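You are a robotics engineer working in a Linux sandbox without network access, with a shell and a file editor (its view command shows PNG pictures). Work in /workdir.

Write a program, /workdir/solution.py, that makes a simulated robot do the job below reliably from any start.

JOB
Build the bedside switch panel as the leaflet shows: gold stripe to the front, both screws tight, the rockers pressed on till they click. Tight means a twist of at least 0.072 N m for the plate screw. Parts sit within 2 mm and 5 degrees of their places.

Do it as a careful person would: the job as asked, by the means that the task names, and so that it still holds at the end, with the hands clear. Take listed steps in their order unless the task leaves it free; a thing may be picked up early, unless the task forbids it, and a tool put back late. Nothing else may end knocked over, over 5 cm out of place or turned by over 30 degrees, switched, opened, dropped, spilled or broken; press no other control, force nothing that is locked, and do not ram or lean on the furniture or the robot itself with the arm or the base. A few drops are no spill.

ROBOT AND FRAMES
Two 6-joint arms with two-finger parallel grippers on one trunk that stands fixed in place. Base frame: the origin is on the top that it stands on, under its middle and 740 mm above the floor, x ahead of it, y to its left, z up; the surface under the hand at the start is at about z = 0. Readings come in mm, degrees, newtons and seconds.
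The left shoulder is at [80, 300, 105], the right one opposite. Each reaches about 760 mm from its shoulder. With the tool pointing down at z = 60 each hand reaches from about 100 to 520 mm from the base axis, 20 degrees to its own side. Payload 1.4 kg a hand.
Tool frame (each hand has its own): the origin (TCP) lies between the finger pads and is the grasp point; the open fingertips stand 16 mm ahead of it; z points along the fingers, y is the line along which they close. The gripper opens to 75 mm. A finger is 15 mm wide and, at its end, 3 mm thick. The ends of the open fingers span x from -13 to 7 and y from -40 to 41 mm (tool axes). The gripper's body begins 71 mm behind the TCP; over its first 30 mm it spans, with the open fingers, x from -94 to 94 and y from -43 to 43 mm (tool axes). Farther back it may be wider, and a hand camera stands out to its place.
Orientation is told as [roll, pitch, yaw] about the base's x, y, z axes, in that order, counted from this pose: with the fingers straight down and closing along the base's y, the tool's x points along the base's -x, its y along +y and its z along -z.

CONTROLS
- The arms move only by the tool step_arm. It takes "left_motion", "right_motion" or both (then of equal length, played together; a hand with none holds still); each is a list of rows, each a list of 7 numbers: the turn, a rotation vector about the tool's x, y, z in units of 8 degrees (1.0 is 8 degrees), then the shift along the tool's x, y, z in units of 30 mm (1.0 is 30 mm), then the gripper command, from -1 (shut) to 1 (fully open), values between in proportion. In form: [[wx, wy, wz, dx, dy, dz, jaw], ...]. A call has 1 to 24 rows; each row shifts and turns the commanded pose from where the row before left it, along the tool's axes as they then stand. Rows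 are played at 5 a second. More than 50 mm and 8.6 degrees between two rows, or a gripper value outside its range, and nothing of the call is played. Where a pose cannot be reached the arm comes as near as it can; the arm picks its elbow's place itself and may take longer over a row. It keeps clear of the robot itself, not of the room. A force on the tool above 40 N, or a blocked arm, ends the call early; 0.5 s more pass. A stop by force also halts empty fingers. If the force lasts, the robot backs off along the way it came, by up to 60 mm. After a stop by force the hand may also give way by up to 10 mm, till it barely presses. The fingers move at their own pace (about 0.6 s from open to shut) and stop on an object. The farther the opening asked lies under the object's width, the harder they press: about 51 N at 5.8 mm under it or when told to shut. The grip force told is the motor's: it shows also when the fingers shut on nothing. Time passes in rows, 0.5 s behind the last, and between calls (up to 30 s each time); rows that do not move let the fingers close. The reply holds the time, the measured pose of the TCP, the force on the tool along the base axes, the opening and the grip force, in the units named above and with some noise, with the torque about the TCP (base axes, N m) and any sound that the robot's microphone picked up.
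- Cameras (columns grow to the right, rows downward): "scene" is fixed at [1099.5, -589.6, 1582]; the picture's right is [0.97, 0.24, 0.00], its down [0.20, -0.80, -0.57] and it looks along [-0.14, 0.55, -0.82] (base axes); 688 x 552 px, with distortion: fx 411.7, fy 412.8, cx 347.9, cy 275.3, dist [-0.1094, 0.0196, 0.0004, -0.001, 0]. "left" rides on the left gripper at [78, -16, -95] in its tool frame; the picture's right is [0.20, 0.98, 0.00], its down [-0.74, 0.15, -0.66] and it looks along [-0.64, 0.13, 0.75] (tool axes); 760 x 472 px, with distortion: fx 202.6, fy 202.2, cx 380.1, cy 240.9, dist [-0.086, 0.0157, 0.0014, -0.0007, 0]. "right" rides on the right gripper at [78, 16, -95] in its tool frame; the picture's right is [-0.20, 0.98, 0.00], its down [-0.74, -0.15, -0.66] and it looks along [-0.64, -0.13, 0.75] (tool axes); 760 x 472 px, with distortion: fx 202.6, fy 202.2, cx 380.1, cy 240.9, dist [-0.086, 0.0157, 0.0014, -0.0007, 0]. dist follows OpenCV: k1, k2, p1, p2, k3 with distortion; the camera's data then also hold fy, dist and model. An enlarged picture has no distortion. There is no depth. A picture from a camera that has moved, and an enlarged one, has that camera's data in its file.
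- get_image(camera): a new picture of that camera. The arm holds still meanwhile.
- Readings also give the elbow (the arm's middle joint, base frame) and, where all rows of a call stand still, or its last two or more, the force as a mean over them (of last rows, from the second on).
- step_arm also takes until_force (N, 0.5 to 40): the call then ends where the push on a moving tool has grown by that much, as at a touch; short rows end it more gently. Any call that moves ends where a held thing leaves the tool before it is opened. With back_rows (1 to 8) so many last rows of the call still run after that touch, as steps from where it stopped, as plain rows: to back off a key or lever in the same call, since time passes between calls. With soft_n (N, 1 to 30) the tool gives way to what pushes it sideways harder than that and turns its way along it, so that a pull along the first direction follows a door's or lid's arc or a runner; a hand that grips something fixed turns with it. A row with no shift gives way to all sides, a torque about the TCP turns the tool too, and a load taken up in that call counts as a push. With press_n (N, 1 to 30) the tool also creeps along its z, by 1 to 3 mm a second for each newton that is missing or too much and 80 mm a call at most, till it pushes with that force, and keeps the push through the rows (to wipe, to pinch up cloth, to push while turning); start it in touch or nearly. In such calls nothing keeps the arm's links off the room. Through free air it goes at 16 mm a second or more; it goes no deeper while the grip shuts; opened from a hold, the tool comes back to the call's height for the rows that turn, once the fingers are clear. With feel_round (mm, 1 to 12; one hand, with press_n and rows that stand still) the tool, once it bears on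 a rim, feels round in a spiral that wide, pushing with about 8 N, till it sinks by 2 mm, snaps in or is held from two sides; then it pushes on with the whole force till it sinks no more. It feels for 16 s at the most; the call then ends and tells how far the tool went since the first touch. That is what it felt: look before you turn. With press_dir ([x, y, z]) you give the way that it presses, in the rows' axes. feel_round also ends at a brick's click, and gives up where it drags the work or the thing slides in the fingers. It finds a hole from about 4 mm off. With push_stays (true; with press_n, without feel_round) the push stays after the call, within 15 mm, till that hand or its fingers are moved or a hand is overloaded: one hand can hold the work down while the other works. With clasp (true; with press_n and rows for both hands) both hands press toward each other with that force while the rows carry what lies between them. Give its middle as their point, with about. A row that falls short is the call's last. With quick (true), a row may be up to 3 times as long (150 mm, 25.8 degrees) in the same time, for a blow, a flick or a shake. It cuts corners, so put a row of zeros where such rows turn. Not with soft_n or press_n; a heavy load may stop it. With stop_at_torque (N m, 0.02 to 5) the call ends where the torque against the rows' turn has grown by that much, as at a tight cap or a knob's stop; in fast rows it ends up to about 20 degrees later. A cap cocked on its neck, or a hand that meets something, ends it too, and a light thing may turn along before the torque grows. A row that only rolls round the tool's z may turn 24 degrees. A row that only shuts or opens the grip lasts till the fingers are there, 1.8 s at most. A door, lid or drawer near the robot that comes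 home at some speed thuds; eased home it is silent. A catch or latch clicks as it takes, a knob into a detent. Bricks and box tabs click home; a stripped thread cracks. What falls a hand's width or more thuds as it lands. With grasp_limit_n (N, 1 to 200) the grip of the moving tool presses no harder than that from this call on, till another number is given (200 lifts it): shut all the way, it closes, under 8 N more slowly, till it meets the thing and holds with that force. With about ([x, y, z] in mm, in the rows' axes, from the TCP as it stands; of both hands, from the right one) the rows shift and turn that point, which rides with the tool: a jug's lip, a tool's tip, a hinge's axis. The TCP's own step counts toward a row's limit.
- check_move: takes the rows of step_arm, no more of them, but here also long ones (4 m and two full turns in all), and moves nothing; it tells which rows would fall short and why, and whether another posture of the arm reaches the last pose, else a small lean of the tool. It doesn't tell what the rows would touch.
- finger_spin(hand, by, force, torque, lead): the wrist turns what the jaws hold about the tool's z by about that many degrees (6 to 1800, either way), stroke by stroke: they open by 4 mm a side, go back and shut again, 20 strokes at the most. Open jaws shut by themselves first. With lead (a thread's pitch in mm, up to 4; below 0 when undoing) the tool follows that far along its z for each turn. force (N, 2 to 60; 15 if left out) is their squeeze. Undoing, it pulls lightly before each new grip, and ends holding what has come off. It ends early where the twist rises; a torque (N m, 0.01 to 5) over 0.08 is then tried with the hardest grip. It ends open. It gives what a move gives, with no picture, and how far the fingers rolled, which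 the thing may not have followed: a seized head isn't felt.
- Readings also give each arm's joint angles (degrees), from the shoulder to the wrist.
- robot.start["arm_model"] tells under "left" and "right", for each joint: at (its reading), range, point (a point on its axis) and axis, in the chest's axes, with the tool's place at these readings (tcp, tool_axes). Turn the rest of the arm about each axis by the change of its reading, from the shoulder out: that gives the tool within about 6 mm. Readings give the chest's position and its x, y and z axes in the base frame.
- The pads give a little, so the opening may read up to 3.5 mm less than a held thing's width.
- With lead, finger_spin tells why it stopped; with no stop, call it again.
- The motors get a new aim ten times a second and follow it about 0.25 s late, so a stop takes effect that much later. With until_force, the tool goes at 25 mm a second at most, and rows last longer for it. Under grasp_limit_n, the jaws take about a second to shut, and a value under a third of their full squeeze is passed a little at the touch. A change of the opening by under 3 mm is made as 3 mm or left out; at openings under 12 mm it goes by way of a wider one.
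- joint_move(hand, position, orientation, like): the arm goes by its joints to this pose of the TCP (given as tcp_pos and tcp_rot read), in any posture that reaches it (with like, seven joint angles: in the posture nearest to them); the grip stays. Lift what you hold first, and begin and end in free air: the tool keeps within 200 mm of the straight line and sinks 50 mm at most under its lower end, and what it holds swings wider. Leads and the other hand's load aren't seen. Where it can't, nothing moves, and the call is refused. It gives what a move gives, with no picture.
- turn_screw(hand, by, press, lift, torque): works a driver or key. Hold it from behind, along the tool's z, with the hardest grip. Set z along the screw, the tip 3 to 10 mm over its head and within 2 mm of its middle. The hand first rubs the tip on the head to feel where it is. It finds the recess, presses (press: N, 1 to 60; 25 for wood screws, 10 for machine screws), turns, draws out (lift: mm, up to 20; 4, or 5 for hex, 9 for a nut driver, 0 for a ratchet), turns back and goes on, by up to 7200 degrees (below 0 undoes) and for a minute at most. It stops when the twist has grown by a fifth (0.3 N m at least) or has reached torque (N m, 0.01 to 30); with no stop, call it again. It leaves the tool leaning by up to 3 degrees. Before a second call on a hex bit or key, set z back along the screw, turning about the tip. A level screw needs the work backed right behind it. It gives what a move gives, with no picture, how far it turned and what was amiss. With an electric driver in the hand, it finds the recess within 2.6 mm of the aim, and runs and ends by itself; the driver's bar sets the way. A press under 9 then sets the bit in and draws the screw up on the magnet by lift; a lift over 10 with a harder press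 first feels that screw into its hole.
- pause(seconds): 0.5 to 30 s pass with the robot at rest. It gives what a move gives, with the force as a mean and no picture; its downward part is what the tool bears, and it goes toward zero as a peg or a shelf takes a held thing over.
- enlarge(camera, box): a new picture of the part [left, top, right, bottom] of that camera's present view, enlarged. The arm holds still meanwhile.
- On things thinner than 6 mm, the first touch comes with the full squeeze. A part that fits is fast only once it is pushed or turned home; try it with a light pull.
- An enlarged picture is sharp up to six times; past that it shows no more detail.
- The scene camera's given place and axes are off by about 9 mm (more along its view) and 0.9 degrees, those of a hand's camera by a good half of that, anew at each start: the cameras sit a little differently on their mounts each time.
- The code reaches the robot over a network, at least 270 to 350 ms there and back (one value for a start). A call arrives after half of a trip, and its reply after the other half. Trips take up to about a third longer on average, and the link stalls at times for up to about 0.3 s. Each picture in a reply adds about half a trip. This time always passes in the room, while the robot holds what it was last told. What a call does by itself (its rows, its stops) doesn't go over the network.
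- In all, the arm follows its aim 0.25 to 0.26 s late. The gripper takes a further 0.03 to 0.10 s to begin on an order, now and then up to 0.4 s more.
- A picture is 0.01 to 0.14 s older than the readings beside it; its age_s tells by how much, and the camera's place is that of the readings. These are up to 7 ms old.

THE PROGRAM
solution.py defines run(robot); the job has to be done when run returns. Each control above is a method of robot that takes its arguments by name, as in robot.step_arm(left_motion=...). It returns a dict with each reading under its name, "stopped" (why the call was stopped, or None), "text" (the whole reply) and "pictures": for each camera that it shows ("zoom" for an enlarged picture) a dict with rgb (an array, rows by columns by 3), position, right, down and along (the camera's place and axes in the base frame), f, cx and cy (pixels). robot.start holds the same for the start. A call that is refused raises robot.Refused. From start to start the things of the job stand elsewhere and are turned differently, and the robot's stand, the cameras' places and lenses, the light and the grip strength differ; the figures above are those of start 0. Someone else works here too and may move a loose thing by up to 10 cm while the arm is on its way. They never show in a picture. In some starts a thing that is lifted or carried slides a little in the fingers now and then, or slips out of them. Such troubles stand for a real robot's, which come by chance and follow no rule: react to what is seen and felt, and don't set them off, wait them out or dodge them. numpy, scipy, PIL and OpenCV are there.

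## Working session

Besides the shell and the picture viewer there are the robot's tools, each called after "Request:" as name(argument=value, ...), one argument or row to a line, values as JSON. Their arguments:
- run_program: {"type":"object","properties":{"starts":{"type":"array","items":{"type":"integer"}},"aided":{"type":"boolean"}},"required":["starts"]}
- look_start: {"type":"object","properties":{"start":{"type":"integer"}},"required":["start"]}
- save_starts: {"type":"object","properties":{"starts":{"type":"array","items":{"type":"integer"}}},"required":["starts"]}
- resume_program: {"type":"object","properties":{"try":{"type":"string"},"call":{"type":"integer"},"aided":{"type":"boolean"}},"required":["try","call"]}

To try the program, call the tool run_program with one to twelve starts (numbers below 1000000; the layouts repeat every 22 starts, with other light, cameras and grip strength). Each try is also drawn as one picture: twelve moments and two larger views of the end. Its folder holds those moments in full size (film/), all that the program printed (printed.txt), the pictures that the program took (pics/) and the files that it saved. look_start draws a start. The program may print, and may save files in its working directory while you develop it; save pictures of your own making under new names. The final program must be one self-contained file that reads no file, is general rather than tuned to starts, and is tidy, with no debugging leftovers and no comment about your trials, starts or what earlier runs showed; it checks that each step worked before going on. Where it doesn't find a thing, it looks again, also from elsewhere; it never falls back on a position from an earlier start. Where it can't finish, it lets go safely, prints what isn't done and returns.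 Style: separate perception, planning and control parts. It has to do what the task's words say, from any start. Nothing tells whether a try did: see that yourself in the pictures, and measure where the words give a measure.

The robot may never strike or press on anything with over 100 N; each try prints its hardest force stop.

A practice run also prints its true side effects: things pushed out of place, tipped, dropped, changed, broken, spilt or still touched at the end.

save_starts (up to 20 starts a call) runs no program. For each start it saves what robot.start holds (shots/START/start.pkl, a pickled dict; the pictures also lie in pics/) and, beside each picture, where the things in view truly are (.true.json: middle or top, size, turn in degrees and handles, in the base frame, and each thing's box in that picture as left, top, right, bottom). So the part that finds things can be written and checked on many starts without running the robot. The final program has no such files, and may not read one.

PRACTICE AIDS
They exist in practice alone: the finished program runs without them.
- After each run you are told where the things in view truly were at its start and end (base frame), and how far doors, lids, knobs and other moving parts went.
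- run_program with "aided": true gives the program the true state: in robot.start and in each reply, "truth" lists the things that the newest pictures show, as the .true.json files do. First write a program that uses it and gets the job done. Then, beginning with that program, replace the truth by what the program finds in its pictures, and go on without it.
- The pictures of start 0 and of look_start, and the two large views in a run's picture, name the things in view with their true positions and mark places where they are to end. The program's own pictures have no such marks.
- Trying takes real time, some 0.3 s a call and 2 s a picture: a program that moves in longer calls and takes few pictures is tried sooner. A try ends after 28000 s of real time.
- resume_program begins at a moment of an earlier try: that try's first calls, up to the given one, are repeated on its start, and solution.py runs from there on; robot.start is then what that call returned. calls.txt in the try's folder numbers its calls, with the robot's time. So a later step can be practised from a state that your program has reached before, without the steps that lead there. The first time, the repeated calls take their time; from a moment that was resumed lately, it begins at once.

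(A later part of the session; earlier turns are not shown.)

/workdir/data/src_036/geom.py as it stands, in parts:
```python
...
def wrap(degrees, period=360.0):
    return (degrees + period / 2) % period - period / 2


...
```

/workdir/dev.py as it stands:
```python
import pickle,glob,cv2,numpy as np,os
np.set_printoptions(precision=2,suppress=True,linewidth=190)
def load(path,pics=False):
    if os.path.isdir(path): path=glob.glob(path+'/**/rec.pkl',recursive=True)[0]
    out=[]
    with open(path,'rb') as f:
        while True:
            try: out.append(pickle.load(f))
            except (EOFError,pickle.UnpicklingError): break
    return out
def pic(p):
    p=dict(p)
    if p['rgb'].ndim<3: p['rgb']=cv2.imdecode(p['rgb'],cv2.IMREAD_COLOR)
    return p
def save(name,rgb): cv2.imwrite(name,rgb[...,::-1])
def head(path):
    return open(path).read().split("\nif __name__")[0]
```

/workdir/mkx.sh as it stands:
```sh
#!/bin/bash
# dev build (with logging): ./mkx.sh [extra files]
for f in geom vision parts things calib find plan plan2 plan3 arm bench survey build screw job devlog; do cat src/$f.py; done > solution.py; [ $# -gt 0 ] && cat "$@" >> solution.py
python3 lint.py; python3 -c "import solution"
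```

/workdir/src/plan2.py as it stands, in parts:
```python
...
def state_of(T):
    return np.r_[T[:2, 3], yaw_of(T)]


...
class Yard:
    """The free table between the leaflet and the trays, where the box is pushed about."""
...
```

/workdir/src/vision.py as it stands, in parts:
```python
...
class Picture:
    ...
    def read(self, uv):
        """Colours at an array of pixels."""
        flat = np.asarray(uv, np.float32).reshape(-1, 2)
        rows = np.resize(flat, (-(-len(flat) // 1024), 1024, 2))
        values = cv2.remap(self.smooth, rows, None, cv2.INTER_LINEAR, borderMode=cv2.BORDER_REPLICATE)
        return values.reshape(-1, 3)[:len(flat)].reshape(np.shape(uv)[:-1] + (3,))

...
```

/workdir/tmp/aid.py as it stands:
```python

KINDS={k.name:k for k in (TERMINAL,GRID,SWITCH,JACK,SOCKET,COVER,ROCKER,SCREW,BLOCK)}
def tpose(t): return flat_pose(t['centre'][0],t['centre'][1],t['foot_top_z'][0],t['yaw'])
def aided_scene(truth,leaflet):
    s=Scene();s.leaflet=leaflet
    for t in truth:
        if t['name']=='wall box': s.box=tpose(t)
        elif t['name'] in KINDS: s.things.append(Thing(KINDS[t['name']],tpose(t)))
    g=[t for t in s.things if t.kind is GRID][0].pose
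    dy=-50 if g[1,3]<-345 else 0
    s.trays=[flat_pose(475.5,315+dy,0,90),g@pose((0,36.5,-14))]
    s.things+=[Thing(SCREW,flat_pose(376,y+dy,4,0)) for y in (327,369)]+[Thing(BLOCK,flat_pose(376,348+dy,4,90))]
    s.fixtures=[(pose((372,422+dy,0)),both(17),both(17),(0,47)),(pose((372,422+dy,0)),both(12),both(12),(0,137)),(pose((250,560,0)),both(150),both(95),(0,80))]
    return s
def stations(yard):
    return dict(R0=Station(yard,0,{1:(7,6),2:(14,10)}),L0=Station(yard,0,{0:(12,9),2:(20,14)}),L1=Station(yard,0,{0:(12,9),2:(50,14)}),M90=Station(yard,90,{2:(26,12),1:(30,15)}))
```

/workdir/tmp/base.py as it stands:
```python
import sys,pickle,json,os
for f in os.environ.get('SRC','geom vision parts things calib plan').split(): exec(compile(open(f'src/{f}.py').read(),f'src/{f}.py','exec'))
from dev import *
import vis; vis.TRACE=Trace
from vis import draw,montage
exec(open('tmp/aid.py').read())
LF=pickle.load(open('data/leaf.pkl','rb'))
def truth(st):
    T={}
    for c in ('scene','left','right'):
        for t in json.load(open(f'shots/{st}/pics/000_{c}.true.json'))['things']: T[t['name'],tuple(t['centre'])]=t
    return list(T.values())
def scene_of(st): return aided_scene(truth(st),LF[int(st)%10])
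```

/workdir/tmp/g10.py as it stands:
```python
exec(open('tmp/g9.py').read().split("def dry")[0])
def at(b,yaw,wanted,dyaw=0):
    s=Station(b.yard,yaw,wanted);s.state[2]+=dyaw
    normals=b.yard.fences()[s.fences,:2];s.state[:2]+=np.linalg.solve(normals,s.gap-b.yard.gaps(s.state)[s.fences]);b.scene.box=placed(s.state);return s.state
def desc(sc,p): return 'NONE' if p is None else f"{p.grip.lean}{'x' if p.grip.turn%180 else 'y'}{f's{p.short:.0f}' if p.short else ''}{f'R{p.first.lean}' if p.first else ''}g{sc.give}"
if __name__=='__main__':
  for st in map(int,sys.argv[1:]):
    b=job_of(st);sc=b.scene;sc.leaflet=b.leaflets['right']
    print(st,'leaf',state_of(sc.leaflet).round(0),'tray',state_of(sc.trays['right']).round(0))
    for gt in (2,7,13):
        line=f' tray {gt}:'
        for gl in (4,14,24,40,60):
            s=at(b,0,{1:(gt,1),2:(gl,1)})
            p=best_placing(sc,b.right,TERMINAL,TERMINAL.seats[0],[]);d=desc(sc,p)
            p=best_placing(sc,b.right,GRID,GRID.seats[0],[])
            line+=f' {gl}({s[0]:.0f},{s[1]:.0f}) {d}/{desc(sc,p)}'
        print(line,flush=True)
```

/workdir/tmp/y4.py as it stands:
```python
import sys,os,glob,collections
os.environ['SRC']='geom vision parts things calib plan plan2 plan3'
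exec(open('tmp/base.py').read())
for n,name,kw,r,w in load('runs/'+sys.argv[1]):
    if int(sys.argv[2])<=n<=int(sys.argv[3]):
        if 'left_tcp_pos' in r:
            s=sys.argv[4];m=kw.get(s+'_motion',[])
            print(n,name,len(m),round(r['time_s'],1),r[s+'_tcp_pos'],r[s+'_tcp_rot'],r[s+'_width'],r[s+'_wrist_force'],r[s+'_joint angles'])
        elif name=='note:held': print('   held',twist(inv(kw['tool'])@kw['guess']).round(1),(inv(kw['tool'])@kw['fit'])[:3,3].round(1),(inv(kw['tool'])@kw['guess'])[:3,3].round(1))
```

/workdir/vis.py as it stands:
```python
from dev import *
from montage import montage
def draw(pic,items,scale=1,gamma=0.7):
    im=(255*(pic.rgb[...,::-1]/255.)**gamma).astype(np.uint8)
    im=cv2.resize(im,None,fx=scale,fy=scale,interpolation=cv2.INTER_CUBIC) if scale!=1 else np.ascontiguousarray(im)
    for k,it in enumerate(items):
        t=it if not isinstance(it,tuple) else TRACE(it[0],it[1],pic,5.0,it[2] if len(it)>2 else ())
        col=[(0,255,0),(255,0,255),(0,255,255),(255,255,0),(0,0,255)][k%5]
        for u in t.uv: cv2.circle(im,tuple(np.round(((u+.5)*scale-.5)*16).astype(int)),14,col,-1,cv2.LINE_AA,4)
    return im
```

```bash
cd /workdir && ./mkx.sh && (timeout 280 ./py tmp/mock.py 17 1 0.0 2>&1 | tail -3 | cut -c1-400 & timeout 280 ./py tmp/mock.py 11 2 0.08 2>&1 | tail -5 | cut -c1-400; wait); cp -r src data/src_037
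```

```text
used once: ['__getattr__', '_os', 'checkpoint', 'persistent_id', 'persistent_load', 'restore']
sc667 sc852 sw879 891 switch rocker: the switch rocker is not in the hand
sw932 941 switch rocker: the box is not where it was
967 switch rocker: the box is not where it was
sw1009 sw1036 sw1063 
left 0 calls 1085 rows 7164 {'box': 30, 'drag': 7, 'choice': 20, 'sight': 32, 'land': 75, 'held': 69, 'seat': 61, 'insert': 17, 'check': 33, 'facing': 4, 'slide': 4, 'find': 22, 'stock': 11, 'spin': 4, 'screwpick': 3, 'stroke': 30, 'misgrip': 5, 'push': 5, 'press': 5} 72s
te59 gr80 sw431 sw465 sw499 sw531 sw551 te575 so595 co662 sc802 sc988 sw1015 sw1040 sw1067 sw1092 sw1117 
left 0 calls 1120 rows 7772 {'box': 41, 'slide': 4, 'find': 8, 'stock': 4, 'drag': 31, 'choice': 15, 'sight': 22, 'land': 62, 'held': 55, 'seat': 46, 'insert': 17, 'check': 27, 'facing': 3, 'spin': 2, 'screwpick': 2, 'stroke': 30, 'push': 5, 'press': 5} 79s
```

```bash
cd /workdir && cat tmp/mock.py
```

```text
"""kinematic mock with fake vision: exercises code paths. usage: mock.py start seed pfail"""
exec(open('tmp/g10.py').read().split("if __name__")[0])
import inspect,traceback,collections
st,seed,pf=int(sys.argv[1]),int(sys.argv[2]),float(sys.argv[3]);rng=np.random.default_rng(seed)
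def where(e):
    if not isinstance(e,Trouble): traceback.print_exception(e)
b=job_of(st);R=b.robot;b.homes=dict(b.leaflets)
class Refused(Exception): pass
class Mock:
    Refused=Refused
    def __init__(s):
        s.start=R.start;s.n=0;s.rows=0;s.S={a.side:dict(k=a.kinematics,q=b.REST.copy(),cmd=a.kinematics.forward(b.REST),w=75.,a=a) for a in b.arms};s.notes=collections.Counter()
    def note(s,what,/,**k):
        s.notes[what]+=1
        if what in os.environ.get('SHOW','').split(): print(s.n,what,{a:(np.round(state_of(v)) if np.shape(v)==(4,4) else v) for a,v in k.items()})
    def reply(s,text='',stopped=None):
        r=dict(text=text,stopped=stopped,time_s=s.n*2.4);s.n+=1
        for side,d in s.S.items():
            T=d['k'].forward(d['q']);r.update({side+'_tcp_pos':T[:3,3],side+'_tcp_rot':reading_angles(T),side+'_width':d['w'],side+'_joint angles':[0]*7,side+'_wrist_force':[0,0,0],side+'_torque':[0,0,0],side+'_grasp_force':0})
        s._last=r;return r
    def follow(s,d,extra=0):
        c=d['k'].inverse(d['cmd'])[0];band=Arm.FRICTION[0]+Arm.FRICTION[1]*np.abs(d['k'].gravity(c));band[5]+=extra
        c=c-d['a'].strain
        d['q']=np.clip(d['q'],c-band,c+band)
    def joint_move(s,hand,position,orientation,like):
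        d=s.S[hand];d['cmd']=reading_pose(position,orientation);return s.reply()
    def step_arm(s,left_motion=None,right_motion=None,**o):
        d=s.S['left' if left_motion else 'right'];F={f.function:f.frame.f_locals for f in inspect.stack(0)};text=''
        rows=left_motion or right_motion;assert 1<=len(rows)<=24 and np.isfinite(rows).all()
        for i,row in enumerate(rows):
            row=np.array(row);assert np.linalg.norm(row[:3])*8<=8.6 and np.linalg.norm(row[3:6])*30<=50 and abs(row[6])<=1;s.rows+=1
            d['cmd']=d['cmd']@pose(row[3:6]*30,from_rotvec(row[:3]*8));s.follow(d,.9*('stop_at_torque' in o and b.turns>6))
            w=(row[6]+1)*37.5
            if w<1 and 'fingers' in F:
                w=7.8 if 'grip_head' in F else F['pick']['grip'].width-1.5 if 'pick' in F else WALL if 'drag' in F else 2.7 if 'slide_leaflet' in F else 0
                if rng.random()<pf: w=0
                d['w']=w
            elif w>=1: d['w']=w
            elif rng.random()<pf/60: d['w']=0
            if rng.random()<pf/150:
                d['cmd']=d['k'].forward(d['q']);return s.reply('','was blocked')
        if 'press' in F and F['press'].get('force',0)>20 and rng.random()>pf: text='heard: snap'
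        return s.reply(text)
    def pic(s,side):
        d=s.S[side];p=dict(R.start['pictures'][side]);T=d['k'].forward(d['q'])@d['a'].calibration.mount
        p.update(position=T[:3,3],right=T[:3,0],down=T[:3,1],along=T[:3,2],rgb=p['rgb'][:8,:8]);s.n+=1;return p
    def get_image(s,camera): return dict(pictures={camera:s.pic(camera)})
    def enlarge(s,camera,box):
        assert box[2]>box[0]>=0 and box[3]>box[1]>=0 and box[2]<=760 and box[3]<=472,box
        return dict(pictures=dict(zoom=s.pic(camera)))
M=Mock();b.robot=M
for a in b.arms: a.robot=M;a.note(M.reply());a.command=a.q;a.survey.adjust=lambda *k:None
def fake(T):
    bad=rng.random()<pf
    return Fit(nudged(T,rng.normal(size=6)*(.2,.2,.1,0,0,.1)),np.eye(6),.1 if bad else .8,100)
def locate(shape,T,*a,**k):
    F=[f.function for f in inspect.stack(0)]
    if 'screw_height' in F: T=shifted(T,(max(5-.8*b.turns,0)-4)*Z)
    if 'spot_seated' in F and 'spot' not in F and rng.random()>pf: return Fit(T,np.eye(6),.2,100)
    return fake(T)
def refine(shape,T,*a,**k):
    if 'spot_held_screw' in [f.function for f in inspect.stack(0)]: return Fit(T,np.eye(6),.1,100)
    return fake(T)
def scan(*a,**k): return [b.scene.box]
def facing(*a): return rng.choice([-.5,.5])
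def search(kind,count,*a): return [Thing(kind,t.pose) for t in b.scene.loose(kind) if t.pose is not None][:count]
b.get_bearings=lambda:None;b.active=b.right
t0=time.time()
for part in (b.work,b.put_leaflet_back,b.stand_back):
    try: part()
    except Exception as e: where(e);print('Stopped',e)
print('\nleft',len(b.todo),'calls',M.n,'rows',M.rows,dict(M.notes),f'{time.time()-t0:.0f}s')
```

```bash
cd /workdir && (SHOW="drag slide" timeout 280 ./py tmp/mock.py 17 1 0.0 2>&1 | head -14 | cut -c1-260); grep -n "def job_of" -A25 tmp/g10.py tmp/g9.py | head -60
```

```text
12 slide {'width': 2.7, 'felt': np.float64(1.8398001462865208), 'shift': array([-2.79, 58.9 ,  0.  ]), 'made': array([30.41, -0.22, 50.52,  0.02,  0.02, -0.  ]), 'before': array([307., -35.,  93.])}
30 drag {'before': array([511., -16.,  18.]), 'after': array([ 465., -135.,   -4.]), 'goal': array([ 465.32, -136.6 ,   -3.76]), 'side': 'right', 'width': 3.8, 'count': (14, 14), 'give': -2}
te59 gr80 87 drag {'before': array([ 465., -135.,   -4.]), 'after': array([461.,  16.,  -1.]), 'goal': array([460.38,  17.79,  -0.93]), 'side': 'right', 'width': 3.8, 'count': (15, 19), 'give': -2}
100 slide {'width': 2.7, 'felt': np.float64(1.866583329312107), 'shift': array([  2.24, -42.45,   0.  ]), 'made': array([21.99,  0.24, 36.38, -0.03,  0.02, -0.01]), 'before': array([299.,  24.,  93.])}
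118 drag {'before': array([461.,  16.,  -1.]), 'after': array([459.,  71.,   1.]), 'goal': array([454.62,  61.27,  -0.14]), 'side': 'left', 'width': 3.8, 'count': (6, 6), 'give': -2}
129 drag {'before': array([459.,  71.,   1.]), 'after': array([439.,  71.,   0.]), 'goal': array([454.62,  61.27,  -0.14]), 'side': 'left', 'width': 3.8, 'count': (3, 3), 'give': -2}
140 drag {'before': array([439.,  71.,  -0.]), 'after': array([437.,  72.,  -2.]), 'goal': array([454.62,  61.27,  -0.14]), 'side': 'left', 'width': 3.8, 'count': (4, 4), 'give': -2}
151 drag {'before': array([437.,  72.,  -2.]), 'after': array([438.,  72.,  -2.]), 'goal': array([454.62,  61.27,  -0.14]), 'side': 'left', 'width': 3.8, 'count': (4, 4), 'give': -2}
162 drag {'before': array([438.,  72.,  -2.]), 'after': array([436.,  73.,  -2.]), 'goal': array([454.62,  61.27,  -0.14]), 'side': 'left', 'width': 3.8, 'count': (4, 4), 'give': -2}
173 drag {'before': array([437.,  73.,  -2.]), 'after': array([437.,  72.,  -2.]), 'goal': array([454.62,  61.27,  -0.14]), 'side': 'left', 'width': 3.8, 'count': (4, 4), 'give': -2}
184 drag {'before': array([437.,  73.,  -2.]), 'after': array([437.,  72.,  -2.]), 'goal': array([454.62,  61.27,  -0.14]), 'side': 'left', 'width': 3.8, 'count': (4, 4), 'give': -2}
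195 drag {'before': array([437.,  72.,  -2.]), 'after': array([437.,  73.,  -2.]), 'goal': array([454.62,  61.27,  -0.14]), 'side': 'left', 'width': 3.8, 'count': (4, 4), 'give': -2}
206 drag {'before': array([437.,  72.,  -1.]), 'after': array([436.,  73.,  -2.]), 'goal': array([454.62,  61.27,  -0.14]), 'side': 'left', 'width': 3.8, 'count': (4, 4), 'give': -2}
217 drag {'before': array([436.,  72.,  -2.]), 'after': array([436.,  73.,  -2.]), 'goal': array([454.62,  61.27,  -0.14]), 'side': 'left', 'width': 3.8, 'count': (4, 4), 'give': -2}
tmp/g9.py:3:def job_of(st):
tmp/g9.py-4-    R,S,T=load30(st);b=Job(R);cal,box,trays,leaf,things=OUT[st];sc=b.scene
tmp/g9.py-5-    for a,(v,c) in zip(b.arms,cal): a.calibration.values,a.calibration.covariance=v,c
tmp/g9.py-6-    sc.box,sc.trays,b.leaflets,sc.things=box,trays,leaf,[Thing(KINDS[n],T) for n,T in things];sc.leaflet=leaf['right']
tmp/g9.py-7-    b.yard=Yard(sc,b.arms);return b
tmp/g9.py-8-def dry(st,rng,steps=STEPS):
tmp/g9.py-9-    b=job_of(st);sc=b.scene;line=f'{st}:';at=None;t0=time.time()
tmp/g9.py-10-    for kind,i,side,place in steps:
tmp/g9.py-11-        arm=getattr(b,side);sc.leaflet=b.leaflets[side];seat=kind.seats[i]
tmp/g9.py-12-        if place is not at:
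tmp/g9.py-13-            s=Station(b.yard,*place);at=place
tmp/g9.py-14-            while True:
tmp/g9.py-15-                state=s.state+rng.uniform(-1,1,3)*(14,14,3)
tmp/g9.py-16-                if s.miss(state)<1 and b.yard.gaps(state).min()>0: break
tmp/g9.py-17-            sc.box=placed(state);line+=f' [{",".join(f"{g:.0f}" for g in b.yard.gaps(state)[s.fences])}]'
tmp/g9.py-18-        if kind is SCREW:
tmp/g9.py-19-            p=best_spinning(sc,arm,seat);line+=f' sc:{p.grip.lean}/{p.sweep}g{sc.give}' if p else ' sc:NONE'
tmp/g9.py-20-            t=Thing(SCREW,None);t.seat=seat;sc.things.append(t);sc.racked.pop(0);continue
tmp/g9.py-21-        p=best_placing(sc,arm,kind,seat,[])
tmp/g9.py-22-        if p is None: line+=f' {kind.name[:2]}:NONE';sc.loose(kind)[0].seat=seat;continue
tmp/g9.py-23-        line+=f" {kind.name[:2] if i==(4 if kind is ROCKER else 0) else ''}{p.grip.lean}{'x' if p.grip.turn%180 else 'y'}{f's{p.short:.0f}' if p.short else ''}{f'R{p.first.lean}' if p.first else ''}{f'g{sc.give}' if sc.give>-5 else ''}"
tmp/g9.py-24-        p.thing.seat=p.seat
tmp/g9.py-25-    print(line,f'{time.time()-t0:.0f}s',flush=True)
tmp/g9.py-26-if __name__=='__main__':
tmp/g9.py-27-    for st in map(int,sys.argv[1:]): dry(st,np.random.default_rng(st))
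```

```bash
cd /workdir && cat tmp/p30.py; ./py - <<'EOF'
import pickle
N=pickle.load(open('data/notes36.pkl','rb'))
for k,v in (N.items() if isinstance(N,dict) else []): print(k,sum(x[1]=='note:drag' or x[1]=='drag' for x in v))
EOF
```

```text
import sys,os,glob
os.environ['SRC']='geom vision parts things calib plan plan2 plan3'
exec(open('tmp/base.py').read())
out=[]
for run in sorted(glob.glob('runs/036_start*')):
    L=[(n,name[5:],kw) for n,name,kw,r,w in load(run) if name.startswith('note:')]
    out.append((run,L))
pickle.dump(out,open('data/notes36.pkl','wb'))
```

```bash
cd /workdir && cat > tmp/p40.py <<'EOF'
import sys,os
os.environ['SRC']='geom vision parts things calib plan plan2 plan3'
exec(open('tmp/base.py').read())
for run,L in pickle.load(open(f'data/notes{sys.argv[1]}.pkl','rb')):
    s=[]
    for i,(n,w,k) in enumerate(L):
        if w=='drag':
            seen=next((x[2]['fit'] for x in L[i:] if x[1]=='box'),k['after'])
            e=wrap(state_of(seen)-k['goal']);s.append(f"{n}{k['side'][0]}{k['count'][0]}/{k['count'][1]}:{e[0]:+.0f},{e[1]:+.0f},{e[2]:+.0f}")
    print(run[-2:],' '.join(s))
EOF
./py tmp/p40.py 36
```

```text
72 60r16/33:+11,-3,-2 72r11/20:+2,-1,+0 83r13/13:-2,+2,+0 143r12/20:+1,-6,-2 175l11/11:-0,-2,-0 404l20/23:+1,+5,+1 434r5/5:+1,+3,-0
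73 60r15/15:-1,-2,-0 124r16/20:+1,-2,-2 153l6/6:+0,-1,-1 410l8/22:-16,+4,-4 442r16/16:-1,+5,-3
74 
77 
78 60r24/24:+7,+12,+1 71r4/4:+2,+1,-1 133r10/19:+3,-2,-2 162l11/11:+12,-106,-7 172l11/11:+3,-1,-1 385l17/22:-2,-3,-0 417r8/8:+7,-6,-3
79 57r9/32:+3,-2,-1 71r26/26:-3,-2,+3 81r3/3:-3,-2,+1 147r12/20:-1,-4,-1 178l10/10:+1,-4,-1 465l19/22:-4,+6,+1 495r5/5:+0,+3,-1
80 56r11/35:-2,-3,+1 70r26/26:-1,+0,+0 126r14/22:+1,-5,-2 158l10/10:-0,-3,-1 405l19/22:+3,+8,+1 436r5/5:+1,+3,+0
81 59r13/13:-0,-2,+0 119r12/20:+4,-4,-2 148l10/10:+5,-94,-4 158l10/10:+2,-1,-1 427l19/22:+3,-0,+1 457r5/5:+6,+2,-2
82 59r14/14:+10,-6,-1 69r4/4:+4,+0,-1 123r15/23:+0,-2,-1 153l10/10:+0,-1,-1 378l20/24:+2,+11,+2 410r7/7:+1,+2,+0
84 58r17/17:+3,-1,-1 114r13/21:+2,-2,-1 145l10/10:+1,-6,-2 426l18/22:+3,+4,-0 457r7/7:-1,+6,-0
86 58r16/16:+5,+3,-2 119r15/23:+1,-3,-2 150l10/10:+2,-6,-2 402l19/23:-6,+4,+1 433r7/7:-1,+3,+1
87 59r20/20:+7,+2,-0 116r16/24:-5,-2,-1 144l10/10:-5,-94,+1 154l10/10:-1,-2,-1 371l19/24:+1,-3,-1 404r8/8:-2,+9,-1
```

```bash
cd /workdir && ./py tmp/a1.py 036_start78 130 176 2>&1 | cut -c1-220; ./py tmp/y4.py 036_start78 152 166 left | cut -c1-200
```

```text
133 drag before=(465.6 -91.5 0.0 -9.7) after=(464.5 10.9 0.0 -6.4) goal=(460.7 9.5 -5.0) side=right width=4.10 count=(10, 19) give=-2
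138 box  -0.4 -3.2 0.7 -0.3 -0.6 -0.5 | 0.66 732
146 slide width=2.60 felt=0.41 shift=(4.7 -46.5 0.0) made=(23.8 -1.4 40.1 -0.1 0.2 0.1) before=(297.7 29.3 0.0 92.2)
158 find what=tray fit=(476.0 315.0 -0.3 89.7) support=0.69
158 stock swm(607,487,-14) swm(565,366,-90) swm(510,477,52) swm(565,209,-90) swm(565,262,-90) ten(400,206,-89) som(400,270,89) sci(374,421,89) scl(375,350,-90) swr(499,362,-66) swr(488,210,90) swr(488,314,89) swr(488,262
158 find what=leaflet fit=(299.5 -18.7 0.4 92.2) support=0.64
162 drag before=(463.4 7.8 0.0 -6.8) after=(463.4 7.8 0.0 -6.8) goal=(451.3 110.6 -0.3) side=left width=0.00 count=(11, 11) give=-2
167 box  -0.5 -2.7 0.2 0.1 -0.2 -0.2 | 0.75 701
172 drag before=(462.6 4.9 0.0 -7.0) after=(454.7 112.0 0.0 -1.3) goal=(451.3 110.6 -0.3) side=left width=3.80 count=(11, 11) give=-2
152 step_arm 13 428.0 [428.7, 258.1, 160.2] [14.1, 0.0, -72.3] 39.7 [-1.7, 0.1, -1.3] [15.7, 15.6, 0.0, 80.3, 72.2, 97.7, -57.4]
153 step_arm 13 431.5 [421.0, 309.8, 181.6] [-7.6, -15.9, -9.2] 39.7 [-3.8, -0.9, -2.7] [-5.0, 18.3, 0.0, 69.7, 78.4, 78.8, -13.9]
155 step_arm 22 437.3 [553.7, 214.6, 215.4] [-22.8, 33.5, 95.5] 39.7 [-4.5, -0.1, -2.6] [-4.0, 26.1, 0.0, 68.0, 58.4, 60.1, 106.0]
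157 step_arm 13 441.3 [432.2, 406.0, 165.9] [-4.0, 19.6, 125.2] 39.7 [3.4, 1.0, 1.2] [-30.2, 16.8, 0.0, 81.7, 75.6, 70.8, 96.6]
159 step_arm 13 460.5 [482.4, 221.9, 112.1] [-11.9, -2.7, 54.7] 15.7 [-3.5, 0.8, -0.6] [3.9, 29.3, 0.0, 71.3, 67.8, 86.1, 58.8]
160 step_arm 12 463.8 [468.9, 64.0, 75.4] [0.5, -19.0, -3.1] 15.7 [-4.6, 2.7, 0.3] [30.9, 39.6, 0.0, 62.2, 61.6, 99.2, 26.5]
161 step_arm 7 466.1 [466.6, 64.2, 63.0] [0.5, -19.6, -3.0] 15.4 [0.4, 0.9, 14.4] [31.1, 38.4, 0.0, 66.9, 57.5, 99.5, 26.7]
162 step_arm 2 467.6 [467.0, 60.1, 62.9] [-0.2, -20.2, -2.8] 0.0 [-1.6, 1.0, 14.7] [31.4, 38.1, 0.0, 67.5, 56.4, 99.4, 27.1]
163 step_arm 2 468.8 [466.9, 60.3, 63.6] [-0.4, -20.1, -2.7] 0.0 [-2.2, 2.0, 4.5] [31.3, 38.0, 0.0, 67.4, 56.5, 99.1, 27.1]
164 step_arm 2 470.3 [466.9, 59.9, 62.7] [-0.4, -20.0, -2.7] 15.9 [-0.1, 0.6, 1.3] [31.3, 38.2, 0.0, 67.5, 56.4, 99.1, 27.2]
165 step_arm 7 472.5 [469.1, 61.3, 98.3] [-0.2, -20.2, -2.4] 15.9 [-4.0, 3.0, -1.6] [31.1, 38.9, 0.0, 58.2, 64.9, 99.4, 27.2]
166 step_arm 19 477.4 [465.1, 84.5, 111.3] [-2.4, 11.6, 82.2] 15.9 [1.8, -1.2, -0.9] [18.8, 35.7, 0.0, 63.6, 76.1, 79.1, 101.7]
```

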